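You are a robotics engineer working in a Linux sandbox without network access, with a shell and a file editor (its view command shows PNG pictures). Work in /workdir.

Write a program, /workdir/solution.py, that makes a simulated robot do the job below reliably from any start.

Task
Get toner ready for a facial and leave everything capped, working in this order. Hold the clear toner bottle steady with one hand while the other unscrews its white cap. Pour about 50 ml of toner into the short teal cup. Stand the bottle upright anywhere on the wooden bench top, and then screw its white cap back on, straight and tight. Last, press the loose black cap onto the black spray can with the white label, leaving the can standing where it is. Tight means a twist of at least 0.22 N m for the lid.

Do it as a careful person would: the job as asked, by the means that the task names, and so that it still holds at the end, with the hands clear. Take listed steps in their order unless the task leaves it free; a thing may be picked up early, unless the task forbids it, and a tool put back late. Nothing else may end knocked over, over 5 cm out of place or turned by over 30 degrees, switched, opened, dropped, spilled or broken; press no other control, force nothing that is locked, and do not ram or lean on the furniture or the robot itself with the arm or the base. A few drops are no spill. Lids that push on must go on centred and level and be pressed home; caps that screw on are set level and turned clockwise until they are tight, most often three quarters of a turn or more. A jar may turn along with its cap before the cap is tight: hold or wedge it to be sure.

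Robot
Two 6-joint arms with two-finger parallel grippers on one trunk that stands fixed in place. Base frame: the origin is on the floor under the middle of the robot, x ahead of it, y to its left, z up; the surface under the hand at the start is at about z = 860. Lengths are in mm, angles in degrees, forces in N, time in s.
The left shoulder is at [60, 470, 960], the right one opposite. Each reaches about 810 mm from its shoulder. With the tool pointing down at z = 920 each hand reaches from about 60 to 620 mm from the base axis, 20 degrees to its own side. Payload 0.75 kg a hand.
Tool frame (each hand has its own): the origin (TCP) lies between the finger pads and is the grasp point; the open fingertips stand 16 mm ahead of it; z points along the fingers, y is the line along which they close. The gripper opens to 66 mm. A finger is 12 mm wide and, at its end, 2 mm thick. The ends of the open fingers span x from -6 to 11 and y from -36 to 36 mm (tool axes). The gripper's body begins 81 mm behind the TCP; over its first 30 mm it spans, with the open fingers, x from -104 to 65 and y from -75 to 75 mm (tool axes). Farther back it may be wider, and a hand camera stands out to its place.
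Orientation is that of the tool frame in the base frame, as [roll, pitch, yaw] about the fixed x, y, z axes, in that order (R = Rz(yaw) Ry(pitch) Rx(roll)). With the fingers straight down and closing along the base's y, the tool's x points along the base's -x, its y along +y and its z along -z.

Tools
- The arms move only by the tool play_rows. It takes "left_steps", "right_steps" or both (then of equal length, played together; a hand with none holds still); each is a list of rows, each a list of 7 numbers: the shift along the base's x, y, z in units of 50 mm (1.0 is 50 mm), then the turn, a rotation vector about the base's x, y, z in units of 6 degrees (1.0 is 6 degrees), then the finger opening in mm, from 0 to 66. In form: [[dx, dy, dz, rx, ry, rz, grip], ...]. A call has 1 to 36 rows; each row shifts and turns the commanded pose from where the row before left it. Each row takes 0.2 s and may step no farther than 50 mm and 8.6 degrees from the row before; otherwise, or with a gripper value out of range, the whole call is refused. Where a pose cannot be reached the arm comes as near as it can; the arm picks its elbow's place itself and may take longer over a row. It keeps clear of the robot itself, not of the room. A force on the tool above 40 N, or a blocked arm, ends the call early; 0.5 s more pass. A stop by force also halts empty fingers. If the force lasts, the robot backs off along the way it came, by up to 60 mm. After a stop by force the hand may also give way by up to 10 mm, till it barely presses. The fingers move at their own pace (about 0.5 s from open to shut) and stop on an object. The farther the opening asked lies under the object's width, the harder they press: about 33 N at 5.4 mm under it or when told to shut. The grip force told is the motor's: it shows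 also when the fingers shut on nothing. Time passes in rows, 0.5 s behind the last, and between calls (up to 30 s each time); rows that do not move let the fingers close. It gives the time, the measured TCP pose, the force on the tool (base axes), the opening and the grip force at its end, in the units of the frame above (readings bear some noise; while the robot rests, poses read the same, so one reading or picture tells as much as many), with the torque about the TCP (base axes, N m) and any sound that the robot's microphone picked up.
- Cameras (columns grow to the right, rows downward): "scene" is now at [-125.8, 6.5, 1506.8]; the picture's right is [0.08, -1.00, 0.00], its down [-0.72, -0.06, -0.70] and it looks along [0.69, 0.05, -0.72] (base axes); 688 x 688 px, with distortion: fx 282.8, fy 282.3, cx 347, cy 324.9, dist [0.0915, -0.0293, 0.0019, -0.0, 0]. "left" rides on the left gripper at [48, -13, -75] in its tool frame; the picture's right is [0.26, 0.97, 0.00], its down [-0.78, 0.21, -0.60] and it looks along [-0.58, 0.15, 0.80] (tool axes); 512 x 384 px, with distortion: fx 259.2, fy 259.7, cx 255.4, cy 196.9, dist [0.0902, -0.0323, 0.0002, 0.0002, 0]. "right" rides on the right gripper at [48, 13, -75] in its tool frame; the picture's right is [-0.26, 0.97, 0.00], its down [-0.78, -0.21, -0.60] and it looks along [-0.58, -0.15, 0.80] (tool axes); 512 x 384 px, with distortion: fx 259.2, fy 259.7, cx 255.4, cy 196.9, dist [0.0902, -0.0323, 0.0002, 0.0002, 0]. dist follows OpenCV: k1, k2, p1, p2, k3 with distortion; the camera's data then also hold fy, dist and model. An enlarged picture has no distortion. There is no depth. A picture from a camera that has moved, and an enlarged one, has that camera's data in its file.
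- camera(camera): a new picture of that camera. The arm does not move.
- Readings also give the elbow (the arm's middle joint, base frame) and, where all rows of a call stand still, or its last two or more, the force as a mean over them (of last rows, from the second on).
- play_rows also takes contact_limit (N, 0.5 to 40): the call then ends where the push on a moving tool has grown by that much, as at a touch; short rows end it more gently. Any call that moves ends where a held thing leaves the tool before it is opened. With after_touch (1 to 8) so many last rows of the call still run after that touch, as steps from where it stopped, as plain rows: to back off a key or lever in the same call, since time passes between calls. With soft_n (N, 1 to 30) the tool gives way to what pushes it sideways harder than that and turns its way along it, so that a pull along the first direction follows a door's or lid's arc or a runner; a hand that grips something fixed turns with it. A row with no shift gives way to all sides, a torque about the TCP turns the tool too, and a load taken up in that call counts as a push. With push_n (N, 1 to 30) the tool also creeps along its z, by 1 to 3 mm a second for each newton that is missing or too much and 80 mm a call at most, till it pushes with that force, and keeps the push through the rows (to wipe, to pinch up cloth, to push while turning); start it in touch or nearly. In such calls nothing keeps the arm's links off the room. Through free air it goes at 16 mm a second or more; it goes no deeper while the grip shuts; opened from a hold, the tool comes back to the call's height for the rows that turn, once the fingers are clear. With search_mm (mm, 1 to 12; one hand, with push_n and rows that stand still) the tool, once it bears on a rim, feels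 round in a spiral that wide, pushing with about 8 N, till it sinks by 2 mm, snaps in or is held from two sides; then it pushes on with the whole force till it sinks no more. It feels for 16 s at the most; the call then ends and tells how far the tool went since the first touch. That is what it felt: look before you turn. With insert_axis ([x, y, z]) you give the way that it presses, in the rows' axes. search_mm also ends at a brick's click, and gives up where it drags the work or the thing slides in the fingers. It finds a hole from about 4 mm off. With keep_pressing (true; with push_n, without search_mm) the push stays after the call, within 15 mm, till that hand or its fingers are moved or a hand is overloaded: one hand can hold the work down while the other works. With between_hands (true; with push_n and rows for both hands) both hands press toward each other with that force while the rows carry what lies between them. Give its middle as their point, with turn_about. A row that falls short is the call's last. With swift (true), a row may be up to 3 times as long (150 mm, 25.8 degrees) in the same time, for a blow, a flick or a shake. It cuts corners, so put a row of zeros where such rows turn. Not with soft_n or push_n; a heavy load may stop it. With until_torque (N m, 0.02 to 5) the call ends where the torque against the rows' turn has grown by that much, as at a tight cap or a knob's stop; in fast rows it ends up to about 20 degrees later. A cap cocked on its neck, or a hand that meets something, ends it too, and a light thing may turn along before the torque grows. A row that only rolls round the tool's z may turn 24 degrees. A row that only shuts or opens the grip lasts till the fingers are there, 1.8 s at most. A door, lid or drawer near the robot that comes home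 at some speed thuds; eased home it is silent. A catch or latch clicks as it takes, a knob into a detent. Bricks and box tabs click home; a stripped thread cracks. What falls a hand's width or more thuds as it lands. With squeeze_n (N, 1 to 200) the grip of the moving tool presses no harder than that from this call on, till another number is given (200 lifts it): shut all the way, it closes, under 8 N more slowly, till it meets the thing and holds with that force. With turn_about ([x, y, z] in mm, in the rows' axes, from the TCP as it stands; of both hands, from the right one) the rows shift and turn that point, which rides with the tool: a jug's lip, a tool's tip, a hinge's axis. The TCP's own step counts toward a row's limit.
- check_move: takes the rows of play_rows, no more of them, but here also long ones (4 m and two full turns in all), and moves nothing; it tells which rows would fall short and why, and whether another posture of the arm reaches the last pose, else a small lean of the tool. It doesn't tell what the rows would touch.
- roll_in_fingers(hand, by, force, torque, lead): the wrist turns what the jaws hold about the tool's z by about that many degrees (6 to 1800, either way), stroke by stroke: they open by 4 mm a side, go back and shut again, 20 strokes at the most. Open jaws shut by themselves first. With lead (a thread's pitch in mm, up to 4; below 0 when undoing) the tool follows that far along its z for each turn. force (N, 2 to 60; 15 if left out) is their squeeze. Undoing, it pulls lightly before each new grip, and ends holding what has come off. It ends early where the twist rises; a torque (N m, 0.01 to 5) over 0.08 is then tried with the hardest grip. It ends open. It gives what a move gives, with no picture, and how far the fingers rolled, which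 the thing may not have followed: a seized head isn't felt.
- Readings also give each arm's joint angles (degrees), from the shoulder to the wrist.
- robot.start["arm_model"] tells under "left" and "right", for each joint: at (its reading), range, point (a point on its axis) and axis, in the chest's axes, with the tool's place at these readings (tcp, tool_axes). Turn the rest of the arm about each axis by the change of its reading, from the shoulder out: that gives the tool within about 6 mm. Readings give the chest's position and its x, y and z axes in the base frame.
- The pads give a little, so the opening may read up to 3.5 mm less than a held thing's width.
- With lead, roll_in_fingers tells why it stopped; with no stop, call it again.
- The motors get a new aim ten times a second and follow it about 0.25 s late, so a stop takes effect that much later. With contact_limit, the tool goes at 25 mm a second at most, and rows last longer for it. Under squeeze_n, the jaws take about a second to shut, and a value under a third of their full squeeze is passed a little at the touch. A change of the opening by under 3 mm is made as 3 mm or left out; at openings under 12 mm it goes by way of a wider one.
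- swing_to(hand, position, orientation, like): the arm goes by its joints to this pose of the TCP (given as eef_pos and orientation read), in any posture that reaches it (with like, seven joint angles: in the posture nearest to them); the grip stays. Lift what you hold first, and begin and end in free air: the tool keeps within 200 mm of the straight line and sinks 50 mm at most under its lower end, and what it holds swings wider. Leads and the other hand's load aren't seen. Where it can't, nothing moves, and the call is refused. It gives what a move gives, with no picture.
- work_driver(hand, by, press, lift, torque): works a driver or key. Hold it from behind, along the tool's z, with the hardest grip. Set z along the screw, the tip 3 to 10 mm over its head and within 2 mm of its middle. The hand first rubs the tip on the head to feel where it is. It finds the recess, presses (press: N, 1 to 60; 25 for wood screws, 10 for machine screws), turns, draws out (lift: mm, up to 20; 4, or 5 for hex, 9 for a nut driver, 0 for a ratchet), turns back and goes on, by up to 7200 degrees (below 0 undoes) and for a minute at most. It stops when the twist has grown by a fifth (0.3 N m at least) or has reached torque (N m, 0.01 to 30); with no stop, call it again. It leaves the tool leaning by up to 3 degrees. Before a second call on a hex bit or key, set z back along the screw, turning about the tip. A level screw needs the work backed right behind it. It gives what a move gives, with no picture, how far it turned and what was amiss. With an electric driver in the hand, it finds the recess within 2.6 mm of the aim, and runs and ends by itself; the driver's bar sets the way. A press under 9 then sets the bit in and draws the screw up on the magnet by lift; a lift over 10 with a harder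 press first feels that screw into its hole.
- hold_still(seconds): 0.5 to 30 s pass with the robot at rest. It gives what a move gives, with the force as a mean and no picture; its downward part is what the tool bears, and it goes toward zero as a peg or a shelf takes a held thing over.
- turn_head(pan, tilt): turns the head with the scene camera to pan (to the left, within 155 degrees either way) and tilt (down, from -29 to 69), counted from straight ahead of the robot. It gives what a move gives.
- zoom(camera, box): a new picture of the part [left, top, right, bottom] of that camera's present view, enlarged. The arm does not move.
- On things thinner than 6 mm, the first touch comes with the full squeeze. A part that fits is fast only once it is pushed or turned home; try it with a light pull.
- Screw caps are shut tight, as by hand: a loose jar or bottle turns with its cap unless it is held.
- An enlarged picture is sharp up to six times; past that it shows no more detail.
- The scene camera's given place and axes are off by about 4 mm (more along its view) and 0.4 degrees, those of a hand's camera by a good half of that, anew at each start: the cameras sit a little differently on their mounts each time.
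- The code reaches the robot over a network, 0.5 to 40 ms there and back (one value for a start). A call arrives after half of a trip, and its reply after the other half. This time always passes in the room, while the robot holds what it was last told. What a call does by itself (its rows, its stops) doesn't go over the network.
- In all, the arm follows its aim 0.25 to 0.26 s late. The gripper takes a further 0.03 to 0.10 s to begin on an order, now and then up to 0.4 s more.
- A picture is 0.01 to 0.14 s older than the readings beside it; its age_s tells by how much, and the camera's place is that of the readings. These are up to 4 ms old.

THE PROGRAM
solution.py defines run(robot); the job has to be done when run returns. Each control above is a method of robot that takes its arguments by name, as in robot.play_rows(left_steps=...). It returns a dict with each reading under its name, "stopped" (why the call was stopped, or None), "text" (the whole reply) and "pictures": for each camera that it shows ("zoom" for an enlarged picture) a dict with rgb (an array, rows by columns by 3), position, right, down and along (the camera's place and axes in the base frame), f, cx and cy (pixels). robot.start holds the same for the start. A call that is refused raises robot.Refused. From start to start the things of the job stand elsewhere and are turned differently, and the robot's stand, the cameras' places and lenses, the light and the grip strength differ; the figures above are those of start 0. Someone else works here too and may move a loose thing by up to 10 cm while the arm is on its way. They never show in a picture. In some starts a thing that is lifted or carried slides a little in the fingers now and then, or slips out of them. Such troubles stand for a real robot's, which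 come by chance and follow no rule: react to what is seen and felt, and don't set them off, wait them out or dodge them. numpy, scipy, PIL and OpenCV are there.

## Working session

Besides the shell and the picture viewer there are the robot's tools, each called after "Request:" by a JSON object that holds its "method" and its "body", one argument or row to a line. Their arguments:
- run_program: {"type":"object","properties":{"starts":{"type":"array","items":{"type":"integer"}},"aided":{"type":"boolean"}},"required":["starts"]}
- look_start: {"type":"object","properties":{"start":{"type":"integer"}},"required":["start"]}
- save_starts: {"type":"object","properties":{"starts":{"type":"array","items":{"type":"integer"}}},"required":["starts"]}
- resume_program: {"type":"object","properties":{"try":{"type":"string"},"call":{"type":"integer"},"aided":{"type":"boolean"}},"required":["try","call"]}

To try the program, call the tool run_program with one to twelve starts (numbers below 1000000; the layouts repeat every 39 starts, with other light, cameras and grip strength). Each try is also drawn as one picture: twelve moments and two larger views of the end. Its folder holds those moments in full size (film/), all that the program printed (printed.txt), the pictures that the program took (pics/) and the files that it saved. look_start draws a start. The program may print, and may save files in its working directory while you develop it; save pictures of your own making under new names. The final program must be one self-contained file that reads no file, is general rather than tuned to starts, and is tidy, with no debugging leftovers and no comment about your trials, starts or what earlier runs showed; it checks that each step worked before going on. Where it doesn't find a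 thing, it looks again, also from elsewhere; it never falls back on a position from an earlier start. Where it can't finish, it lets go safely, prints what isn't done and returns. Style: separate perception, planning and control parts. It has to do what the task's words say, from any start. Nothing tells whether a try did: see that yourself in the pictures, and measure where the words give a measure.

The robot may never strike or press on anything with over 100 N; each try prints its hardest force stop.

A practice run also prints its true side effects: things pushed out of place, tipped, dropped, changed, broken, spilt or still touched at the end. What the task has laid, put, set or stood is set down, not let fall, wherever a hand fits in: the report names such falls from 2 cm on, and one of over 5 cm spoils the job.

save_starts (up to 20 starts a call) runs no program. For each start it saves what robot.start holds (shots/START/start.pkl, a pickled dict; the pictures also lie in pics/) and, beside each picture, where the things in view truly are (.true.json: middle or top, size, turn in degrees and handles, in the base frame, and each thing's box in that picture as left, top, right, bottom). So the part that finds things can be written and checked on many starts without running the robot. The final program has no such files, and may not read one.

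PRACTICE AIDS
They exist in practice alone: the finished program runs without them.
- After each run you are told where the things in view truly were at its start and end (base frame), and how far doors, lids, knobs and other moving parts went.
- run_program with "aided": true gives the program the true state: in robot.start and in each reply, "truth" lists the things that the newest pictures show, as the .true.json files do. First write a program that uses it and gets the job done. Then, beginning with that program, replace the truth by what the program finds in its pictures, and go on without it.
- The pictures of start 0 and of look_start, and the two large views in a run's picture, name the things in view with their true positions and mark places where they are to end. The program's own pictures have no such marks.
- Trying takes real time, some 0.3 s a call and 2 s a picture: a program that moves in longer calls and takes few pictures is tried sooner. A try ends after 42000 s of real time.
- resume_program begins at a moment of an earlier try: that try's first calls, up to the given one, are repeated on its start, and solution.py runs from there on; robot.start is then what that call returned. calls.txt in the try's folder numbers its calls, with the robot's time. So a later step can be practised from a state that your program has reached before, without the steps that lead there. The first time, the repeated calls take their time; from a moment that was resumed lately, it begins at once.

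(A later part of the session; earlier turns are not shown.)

```bash
cd /workdir/dev; ls; ls src; wc -l src/*; cat mk.sh
```

```text
aimlib.py
cam.py
dv.py
e1.py
e10.py
e11.py
e12.py
e13.py
e14.py
e15.py
e16.py
e17.py
e18.py
e19.py
e2.py
e20.py
e21.py
e3.py
e4.py
e5.py
e6.py
e7.py
e8.py
e9.py
finglib.py
hull.npy
lg.py
lib0.py
m0.png
m12.png
m24.png
m36.png
mk.sh
mont.py
pourlib.py
reg.py
src
st_cal0.pkl
st_can0.pkl
st_half0.pkl
st_held0.pkl
st_off0.pkl
st_oncap0.pkl
st_over0.pkl
st_tilt0.pkl
sv.py
t1.py
t10.py
t11.py
t12.py
t13.py
t14.py
t15.py
t16.py
t17.py
t18.py
t19.py
t2.py
t20.py
t21.py
t22.py
t23.py
t24.py
t25.py
t26.py
t3.py
t4.py
t5.py
t6.py
t7.py
t8.py
t9.py
ties0.pkl
truth.py
v.png
v1.png
a_geom.py
b_bench.py
c_shapes.py
d_find.py
d_world.py
e_plan.py
f_rig.py
z_dbg.py
  295 src/a_geom.py
  196 src/b_bench.py
  181 src/c_shapes.py
  105 src/d_find.py
  164 src/d_world.py
  328 src/e_plan.py
  143 src/f_rig.py
   52 src/z_dbg.py
 1464 total
cd /workdir/dev; cat src/[a-y]_*.py src/z_dbg.py $1 > ../solution.py; python3 -c "import ast;ast.parse(open('../solution.py').read())"
```

```bash
cd /workdir/dev; cat src/a_geom.py src/b_bench.py
```

```text
"""Toner for a facial: uncap the bottle, pour 50 ml, recap it, then cap the spray can.

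Parts: geometry, perception, planning, control, and the job itself.
Lengths are in mm, angles in degrees, and all poses are in the robot's base frame.
"""
from collections import namedtuple

import cv2
import numpy as np
from scipy import ndimage
from scipy.optimize import brentq, least_squares
from scipy.spatial.transform import Rotation

BENCH_Z = 860.0
UP = np.array([0.0, 0.0, 1.0])
HANDS = ("left", "right")
OTHER = {"left": "right", "right": "left"}
OPEN, SHUT = 66.0, 0.0


class Trouble(Exception):
    """A step did not work out."""


class Stopped(Trouble):
    """The robot ended a motion early."""


# ======================================================================================
# Geometry
# ======================================================================================

def unit(v):
    v = np.asarray(v, float)
    return v / np.linalg.norm(v, axis=-1, keepdims=True)


def turn(vector):
    """Rotation matrix of a rotation vector in degrees."""
    return cv2.Rodrigues(np.radians(np.asarray(vector, float)))[0]


def turn_vector(matrix):
    return Rotation.from_matrix(matrix).as_rotvec(degrees=True)


def turn_between(a, b):
    """The smallest rotation that takes direction a to direction b."""
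    axis = np.cross(a, b)
    return turn(axis / (np.linalg.norm(axis) + 1e-12) * angle_between(a, b))


def angle_between(a, b):
    return np.degrees(np.arctan2(np.linalg.norm(np.cross(a, b)), np.dot(a, b)))


def about_y(angle):
    c, s = np.cos(np.radians(angle)), np.sin(np.radians(angle))
    return np.array([[c, 0, s], [0, 1, 0], [-s, 0, c]])


def about_z(angle):
    c, s = np.cos(np.radians(angle)), np.sin(np.radians(angle))
    return np.array([[c, -s, 0], [s, c, 0], [0, 0, 1]])


def heading(v):
    return np.degrees(np.arctan2(v[1], v[0]))


def on_bench(xy, height=0.0):
    return np.array([xy[0], xy[1], BENCH_Z + height])


def box_distance(excess):
    """Signed distance from a box, given how far a point exceeds it along each axis."""
    return np.linalg.norm(np.maximum(excess, 0), axis=-1) + np.minimum(excess.max(-1), 0)


def tool_axes(azimuth, pitch, roll=0.0):
    """Tool frame that points along `azimuth` and `pitch` below level; its fingers close level at roll 0."""
    return about_z(azimuth) @ about_y(90 + pitch) @ about_z(roll)


class Pose(namedtuple("Pose", "p R")):
    """A frame: origin p, and its axes as the columns of R."""

    def __matmul__(self, other):
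        return Pose(self.p + self.R @ other.p, self.R @ other.R)

    def inverse(self):
        return Pose(-self.R.T @ self.p, self.R.T)

    def apply(self, points):
        return self.p + np.asarray(points, float) @ self.R.T

    def shifted(self, shift):
        return Pose(self.p + shift, self.R)

    def turned(self, rotation, pivot):
        return Pose(pivot + rotation @ (self.p - pivot), rotation @ self.R)

    def step_to(self, other):
        """Shift and rotation vector that lead to another pose."""
        return np.r_[other.p - self.p, turn_vector(other.R @ self.R.T)]

    def gap_to(self, other):
        step = self.step_to(other)
        return np.linalg.norm(step[:3]), np.linalg.norm(step[3:])

    def line_to(self, other, mm=20.0, degrees=5.0):
        """Evenly spaced poses on the straight way to another pose, that one included."""
        step, gap = self.step_to(other), self.gap_to(other)
        n = int(max(1, np.ceil(gap[0] / mm), np.ceil(gap[1] / degrees)))
        return [Pose(self.p + step[:3] * k / n, turn(step[3:] * k / n) @ self.R) for k in range(1, n + 1)]

    @property
    def axis(self):
        return self.R[:, 2]

    @property
    def azimuth(self):
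        """Where a tool with level jaws points, seen from above."""
        return heading(self.R[:, 1]) - 90


def small_motion(x):
    return Pose(np.asarray(x[:3], float), turn(x[3:6]))


def standing(xy, height=0.0, azimuth=0.0):
    return Pose(on_bench(xy, height), about_z(azimuth))


def joint_line(a, b, step):
    """Evenly spaced joint readings from a to b, b included."""
    return list(np.linspace(a, b, int(np.abs(b - a).max() / step) + 2)[1:])


class Arm:
    """Kinematics of one arm. `error` holds what calibration finds: joint zeros, base, camera mount."""

    JOINTS = [0, 1, 3, 4, 5, 6]
    COMPLIANCE = np.array([0.2, 0.24, 0.12, 0.42, 0.42, 0.42])  # degrees per N m
    ERROR_SPREAD = np.r_[1.5, 1.0, 1.0, 3.0, 3.0, 3.0, [1.5] * 3, [0.4] * 3, [2.3] * 3, [0.25] * 3]

    def __init__(self, start, hand):
        model = start["arm_model"][hand]
        points = np.array(model["point"])[self.JOINTS]
        at = np.array(model["at"])[self.JOINTS]
        upper = points[2] - points[1]
        self.hand = hand
        self.side = 1.0 if hand == "left" else -1.0
        self.sign = np.array([-self.side, 1, 1, -self.side, 1, -self.side])
        self.limits = np.array(model["range"])[self.JOINTS]
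        self.shoulder = np.array(start["chest position"]) + points[1] @ np.array(start["chest axes"])
        self.upper = np.linalg.norm(upper)
        self.fore = np.linalg.norm(points[4] - points[2])
        self.tool = np.linalg.norm(np.array(model["tcp"]) - points[4])
        outward = about_z(self.sign[0] * at[0])[:, 0]
        self.crank = np.degrees(np.arctan2(upper @ outward, upper[2])) - at[1]
        self.error = np.zeros(18)

    def chain(self, q):
        """Tool pose, elbow and wrist of an arm without errors."""
        q = q * self.sign
        swivel = about_z(q[0])
        forearm = swivel @ about_y(q[1] + q[2])
        elbow = self.shoulder + self.upper * (swivel @ about_y(q[1] + self.crank))[:, 2]
        wrist = elbow + self.fore * forearm[:, 2]
        axes = forearm @ about_z(q[3]) @ about_y(q[4]) @ about_z(q[5])
        return Pose(wrist + self.tool * axes[:, 2], axes), elbow, wrist

    def read_pose(self, q):
        return self.chain(q)[0]

    def unread(self, read_pose, near):
        """The joints, close to `near`, that are read as this pose."""
        return least_squares(lambda q: np.r_[self.read_pose(q).step_to(read_pose) * [1, 1, 1, 5, 5, 5], 0.1 * (q - near)],
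                             near, max_nfev=4).x

    def _base(self, error):
        motion = small_motion(error[6:12])
        return Pose(motion.p + self.shoulder - motion.R @ self.shoulder, motion.R)

    def true_pose(self, q, error=None):
        error = self.error if error is None else error
        return self._base(error) @ self.read_pose(q + error[:6])

    def correction(self, q, error=None):
        """The motion that takes the tool from where it is read to where it truly is."""
        return self.true_pose(q, error) @ self.read_pose(q).inverse()

    def camera_pose(self, q, given, error=None):
        error = self.error if error is None else error
        return self.correction(q, error) @ given @ small_motion(error[12:])

    def drag(self, q):
        """By how much a joint's command leads it, against friction and weight, as it turns down and up."""
        pose, elbow, wrist = self.chain(q)
        outward = about_z(self.sign[0] * q[0])[:, 0]
        load = outward @ (0.0083 * (elbow - self.shoulder) + 0.011 * (wrist - self.shoulder) + 0.62 * pose.axis)
        droop = 0.62 * np.cross(UP, pose.axis) @ (pose.R @ about_z(-self.sign[5] * q[5]))[:, 1]
        low = [-0.15, -0.5 - 0.28 * load, -0.75, -0.12, -0.1 - 0.7 * max(droop, 0), -0.08]
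        high = [0.12, 0.25 - 0.085 * load, -0.03, 0.12, 0.05 - 0.4 * droop, 0.08]
        return np.array(low), np.array(high)

    def give(self, q, force):
        """By how much more the commands must lead the joints for the tool to exert a force."""
        pose = self.read_pose(q)
        levers = np.array([self.read_pose(q + 0.01 * joint).p - pose.p for joint in np.eye(6)]) / np.radians(0.01)
        return self.COMPLIANCE * (levers @ force) / 1000

    def postures(self, pose, margin=3.0):
        """All joint readings at which the tool truly has this pose."""
        pose = self._base(self.error).inverse() @ pose
        wrist = pose.p - self.tool * pose.axis - self.shoulder
        reach = np.linalg.norm(wrist)
        if not 120 < reach < self.upper + self.fore - 3:
            return []
        rise = np.degrees(np.arctan2(np.hypot(wrist[0], wrist[1]), wrist[2]))
        at_shoulder = np.degrees(np.arccos((self.upper ** 2 + reach ** 2 - self.fore ** 2) / (2 * self.upper * reach)))
        at_wrist = np.degrees(np.arccos((self.fore ** 2 + reach ** 2 - self.upper ** 2) / (2 * self.fore * reach)))
        swivel, lift = heading(wrist), rise - at_shoulder - self.crank
        m = (about_z(swivel) @ about_y(rise + at_wrist)).T @ pose.R
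        bend = np.degrees(np.arccos(np.clip(m[2, 2], -1, 1)))
        options = []
        for s in (1, -1):
            q = np.array([swivel, lift, rise + at_wrist - lift, heading(s * m[:2, 2]), s * bend,
                          heading([-s * m[2, 0], s * m[2, 1]])]) * self.sign - self.error[:6]
            if np.all(q > self.limits[:, 0] + margin) and np.all(q < self.limits[:, 1] - margin):
                options.append(q)
        return options

    def solve(self, pose, near, margin=3.0):
        return min(self.postures(pose, margin), key=lambda q: np.abs(q - near).sum(), default=None)

    def trace(self, poses, start, jump=30.0):
        """Joint readings along a path, or None where it leaves the reach or the posture."""
        path = [start]
        for pose in poses:
            q = self.solve(pose, path[-1], margin=1.0)
            if q is None or np.abs(q - path[-1]).max() > jump:
                return None
            path.append(q)
        return path[1:]


class View:
    """A picture and the pose of its camera (x right, y down, z along)."""

    def __init__(self, picture, pose=None):
        self.picture = picture
        self.rgb = picture["rgb"]
        self.size = np.array(self.rgb.shape[1::-1])
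        self.focal = np.array([picture["f"], picture.get("fy", picture["f"])])
        self.centre = np.array([picture["cx"], picture["cy"]])
        self.dist = np.array(picture.get("dist", np.zeros(5)), float)
        u, _, vt = np.linalg.svd(np.column_stack([picture["right"], picture["down"], picture["along"]]))
        self.given = Pose(np.array(picture["position"], float), u @ vt)
        self.pose = self.given if pose is None else pose

    def at(self, pose):
        return View(self.picture, pose)

    def project(self, points):
        d = (np.asarray(points, float) - self.pose.p) @ self.pose.R
        depth = np.maximum(d[..., 2], 1e-3)
        x, y = d[..., 0] / depth, d[..., 1] / depth
        k1, k2, p1, p2 = self.dist[:4]
        r2 = np.minimum(x * x + y * y, 3.0)
        gain = 1 + r2 * (k1 + r2 * k2)
        bent = [x * gain + 2 * p1 * x * y + p2 * (r2 + 2 * x * x), y * gain + p1 * (r2 + 2 * y * y) + 2 * p2 * x * y]
        return np.stack(bent, -1) * self.focal + self.centre

    def inside(self, pixels, border=1.0):
        return np.all((pixels > border) & (pixels < self.size - 1 - border), axis=-1)

    def rays(self, pixels):
        pixels = np.asarray(pixels, float)
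        matrix = np.array([[self.focal[0], 0, self.centre[0]], [0, self.focal[1], self.centre[1]], [0, 0, 1]])
        flat = cv2.undistortPoints(pixels.reshape(-1, 1, 2), matrix, self.dist).reshape(pixels.shape)
        return unit(np.concatenate([flat, np.ones(pixels.shape[:-1] + (1,))], -1) @ self.pose.R.T)

    def sample(self, points, image=None):
        """The image's values at a 2-d array of points in space, and which of them lie in the picture."""
        pixels = np.clip(self.project(points), -1e4, 1e4).astype(np.float32)
        values = cv2.remap(self.rgb if image is None else image, pixels[..., 0], pixels[..., 1], cv2.INTER_LINEAR)
        return values, self.inside(pixels)


def meet_level(origin, rays, z):
    return origin + rays * ((z - origin[2]) / rays[..., 2:])


# ======================================================================================
# Perception: the bench top as a map, and calibration of arms and cameras against it
# ======================================================================================

def blur(image, sigma):
    return cv2.GaussianBlur(image, (0, 0), sigma)


def square(n):
    return np.ones((n, n), np.uint8)


def log_colour(rgb, sigma=1.0):
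    """Red over green, green over blue, and brightness, all as logarithms."""
    log = np.log(blur(rgb.astype(np.float32), sigma) + 6)
    return np.stack([log[..., 0] - log[..., 1], log[..., 1] - log[..., 2], log.mean(-1)], -1)


def wood_colour(colour, valid=True):
    """The log colour of the bench in this picture, or None if it shows no bench."""
    likely = valid & (np.abs(colour[..., 0] - 0.27) < 0.19) & (np.abs(colour[..., 1] - 0.4) < 0.3) & (colour[..., 2] > 3.9)
    return np.median(colour[likely], 0) if likely.sum() > 500 else None


def wood_mask(rgb, valid=True):
    colour = log_colour(rgb)
    wood = wood_colour(colour, valid)
    if wood is None:
        return np.zeros(rgb.shape[:2], bool)
    mask = valid & np.all(np.abs(colour - wood) < [0.075, 0.13, 0.75], axis=-1)
    return cv2.morphologyEx(mask.astype(np.uint8), cv2.MORPH_CLOSE, square(3)) > 0


def wood_grain(rgb, valid):
    """The grain of a flattened picture, freed of light and shade, and where there is any."""
    mask = cv2.erode(wood_mask(rgb, valid).astype(np.uint8), square(7)).astype(np.float32)
    grey = np.log(rgb.astype(np.float32).mean(-1) + 6) * mask

    def smooth(image, sigma):
        return blur(image, sigma) / (blur(mask, sigma) + 1e-4)

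    detail = (smooth(grey, 1.1) - smooth(grey, 5)) * mask
    return np.clip(detail / np.sqrt(smooth(detail ** 2, 12) + 2e-5), -2.5, 2.5), mask > 0


class GrainMap:
    """The bench's grain at 1 mm a cell, as the scene camera sees it from its given pose."""

    def __init__(self, views):
        x, y = np.meshgrid(np.arange(230, 720.0), np.arange(-480, 720.0), indexing="ij")
        self.points = np.stack([x, y, np.full_like(x, BENCH_Z)], -1)
        self.eye = views[0].given.p
        layers = [wood_grain(*view.at(view.given).sample(self.points, blur(view.rgb, 0.6))) for view in views]
        count = np.sum([mask for _, mask in layers], 0)
        self.mask = count > 0
        self.grain = (np.sum([grain for grain, _ in layers], 0) / np.maximum(count, 1)).astype(np.float32)
        self.slopes = np.dstack([self.grain, *np.gradient(self.grain)])

    def _flatten(self, view):
        rgb, valid = view.sample(self.points)
        rays = self.points - view.pose.p
        distance = np.linalg.norm(rays, axis=-1)
        sharp = distance ** 2 < -3.5 * rays[..., 2] * view.focal[0]
        return wood_grain(rgb, valid & sharp & (rays @ view.pose.axis > 0.5 * distance))

    def _match_patches(self, view, search, twists, half=36):
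        """Pairs of bench points: where the view puts a patch of grain, and where the map has it."""
        grain, mask = self._flatten(view)
        padded = np.pad(self.grain, search + half)
        cover = cv2.blur(mask.astype(np.float32), (2 * half, 2 * half), borderType=cv2.BORDER_CONSTANT)
        cells = np.argwhere(cover[::24, ::24] > 0.55) * 24
        pairs = []
        for i, j in cells[::max(1, len(cells) // 45)]:
            window = padded[i:i + 2 * (search + half), j:j + 2 * (search + half)]
            peaks = []
            for twist in twists:
                warp = cv2.getRotationMatrix2D((float(j), float(i)), twist, 1)
                warp[:, 2] += (half - j, half - i)
                patch = cv2.warpAffine(grain, warp, (2 * half, 2 * half))
                _, best, _, (column, row) = cv2.minMaxLoc(cv2.matchTemplate(window, patch, cv2.TM_CCORR))
                peaks.append((best / (patch ** 2).sum(), row - search, column - search))
            pairs.append([self.points[i, j], self.points[i, j] + [*max(peaks)[1:], 0]])
        return np.array(pairs).reshape(-1, 2, 3)

    def _align_patches(self, view, search, twists, tolerance):
        pairs = self._match_patches(view, search, twists)
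        if len(pairs) < 5:
            return None
        seen, mapped = pairs[:, 0], pairs[:, 1]
        affine, good = cv2.estimateAffine2D(seen[:, :2].copy(), mapped[:, :2].copy(), ransacReprojThreshold=tolerance)
        if affine is None:
            return None

        def misfit(x):
            hits = meet_level(view.pose.p + x[:3], (seen - view.pose.p) @ turn(x[3:]).T, BENCH_Z)
            return (hits - mapped)[:, :2] * [1, 0.4]

        good, x = good[:, 0] > 0, np.zeros(6)
        for _ in range(2):
            if good.sum() < 5:
                return None
            x = least_squares(lambda x: np.r_[misfit(x)[good].ravel(), x / [15, 15, 15, 4, 4, 4]], x, loss="soft_l1").x
            good = np.linalg.norm(misfit(x), axis=1) < 0.6 * tolerance
        return view.at(Pose(view.pose.p + x[:3], turn(x[3:]) @ view.pose.R))

    def _align_pixels(self, view):
        """Gauss-Newton on the grain itself. Gives the view, its correlation and the bench points used."""
        grain, mask = self._flatten(view)
        mask = cv2.erode((mask & self.mask).astype(np.uint8), square(3))[::2, ::2] > 0
        count = mask.sum() // 100 * 100
        if count < 1500:
            return view, 0.0, None
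        values = grain[::2, ::2][mask][:count]
        rays = self.points[::2, ::2][mask][:count] - view.pose.p
        origin, rotation = view.pose.p, np.eye(3)
        for _ in range(15):
            hits = meet_level(origin, rays @ rotation.T, BENCH_Z)
            cells = (hits - self.points[0, 0]).astype(np.float32).reshape(-1, 100, 3)
            found = cv2.remap(self.slopes, cells[..., 1], cells[..., 0], cv2.INTER_LINEAR).reshape(-1, 3)
            arms = hits - origin
            slope = np.c_[found[:, 1:], -(found[:, 1:] * arms[:, :2]).sum(1) / arms[:, 2]]
            jacobian = np.c_[slope, np.radians(np.cross(arms, slope))]
            misfit = values - found[:, 0]
            weighted = jacobian / (1 + (misfit[:, None] / 0.8) ** 2)
            step = 1.5 * np.linalg.solve(weighted.T @ jacobian + np.eye(6), weighted.T @ misfit)
            origin, rotation = origin + step[:3], turn(step[3:]) @ rotation
            if np.abs(step).max() < 0.01:
                break
        return view.at(Pose(origin, rotation @ view.pose.R)), np.corrcoef(values, found[:, 0])[0, 1], hits

    def tie(self, view):
        """Rays to the same bench points from a hand camera (its own axes) and from the scene camera."""
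        for search, twists, tolerance in ((70, np.arange(-10, 10.1, 2.5), 6), (14, [0], 3)):
            view = self._align_patches(view, search, twists, tolerance)
            if view is None:
                return None
        for _ in range(2):
            view, correlation, hits = self._align_pixels(view)
        if correlation < 0.55:
            return None
        hits = hits[np.linspace(0, len(hits) - 1, 41).astype(int)]
        return (hits - view.pose.p) @ view.pose.R, hits - self.eye


class Calibration:
    """Finds the errors of both arms and all cameras from hand pictures tied to the grain map."""

    Tie = namedtuple("Tie", "hand joints given hand_rays scene_rays")
    SCENE_SPREAD = np.r_[[4.0] * 3, [0.4] * 3]

    def __init__(self, arms):
        self.arms = arms
        self.scene_error = np.zeros(6)
        self.grain_map = None
        self.ties = []

    def scene_view(self, picture):
        view = View(picture)
        return view.at(Pose(view.given.p + self.scene_error[:3], turn(self.scene_error[3:]) @ view.given.R))

    def hand_view(self, hand, joints, picture):
        view = View(picture)
        return view.at(self.arms[hand].camera_pose(joints, view.given))

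    def add(self, hand, joints, picture):
        """Uses a hand picture if its bench can be matched; tells whether it could."""
        view = self.hand_view(hand, joints, picture)
        rays = self.grain_map.tie(view)
        if rays is not None:
            self.ties.append(self.Tie(hand, joints, view.given, *rays))
            self._fit()
        return rays is not None

    def count(self, hand):
        return sum(tie.hand == hand for tie in self.ties)

    def misfit(self, tie, scene_error, arm_error):
        camera = self.arms[tie.hand].camera_pose(tie.joints, tie.given, arm_error)
        by_hand = meet_level(camera.p, tie.hand_rays @ camera.R.T, BENCH_Z)
        by_scene = meet_level(self.grain_map.eye + scene_error[:3], tie.scene_rays @ turn(scene_error[3:]).T, BENCH_Z)
        return (by_hand - by_scene)[:, :2].ravel()

    def _fit(self):
        spread = np.r_[self.SCENE_SPREAD, Arm.ERROR_SPREAD, Arm.ERROR_SPREAD]
        parts = {"left": slice(6, 24), "right": slice(24, 42)}

        def residuals(x):
            return np.concatenate([self.misfit(tie, x[:6], x[parts[tie.hand]]) / 1.5 for tie in self.ties] + [x / spread])

        x = np.r_[self.scene_error, self.arms["left"].error, self.arms["right"].error]
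        x = least_squares(residuals, x, x_scale=spread, max_nfev=6).x
        self.scene_error = x[:6]
        for hand in HANDS:
            self.arms[hand].error = x[parts[hand]]
```

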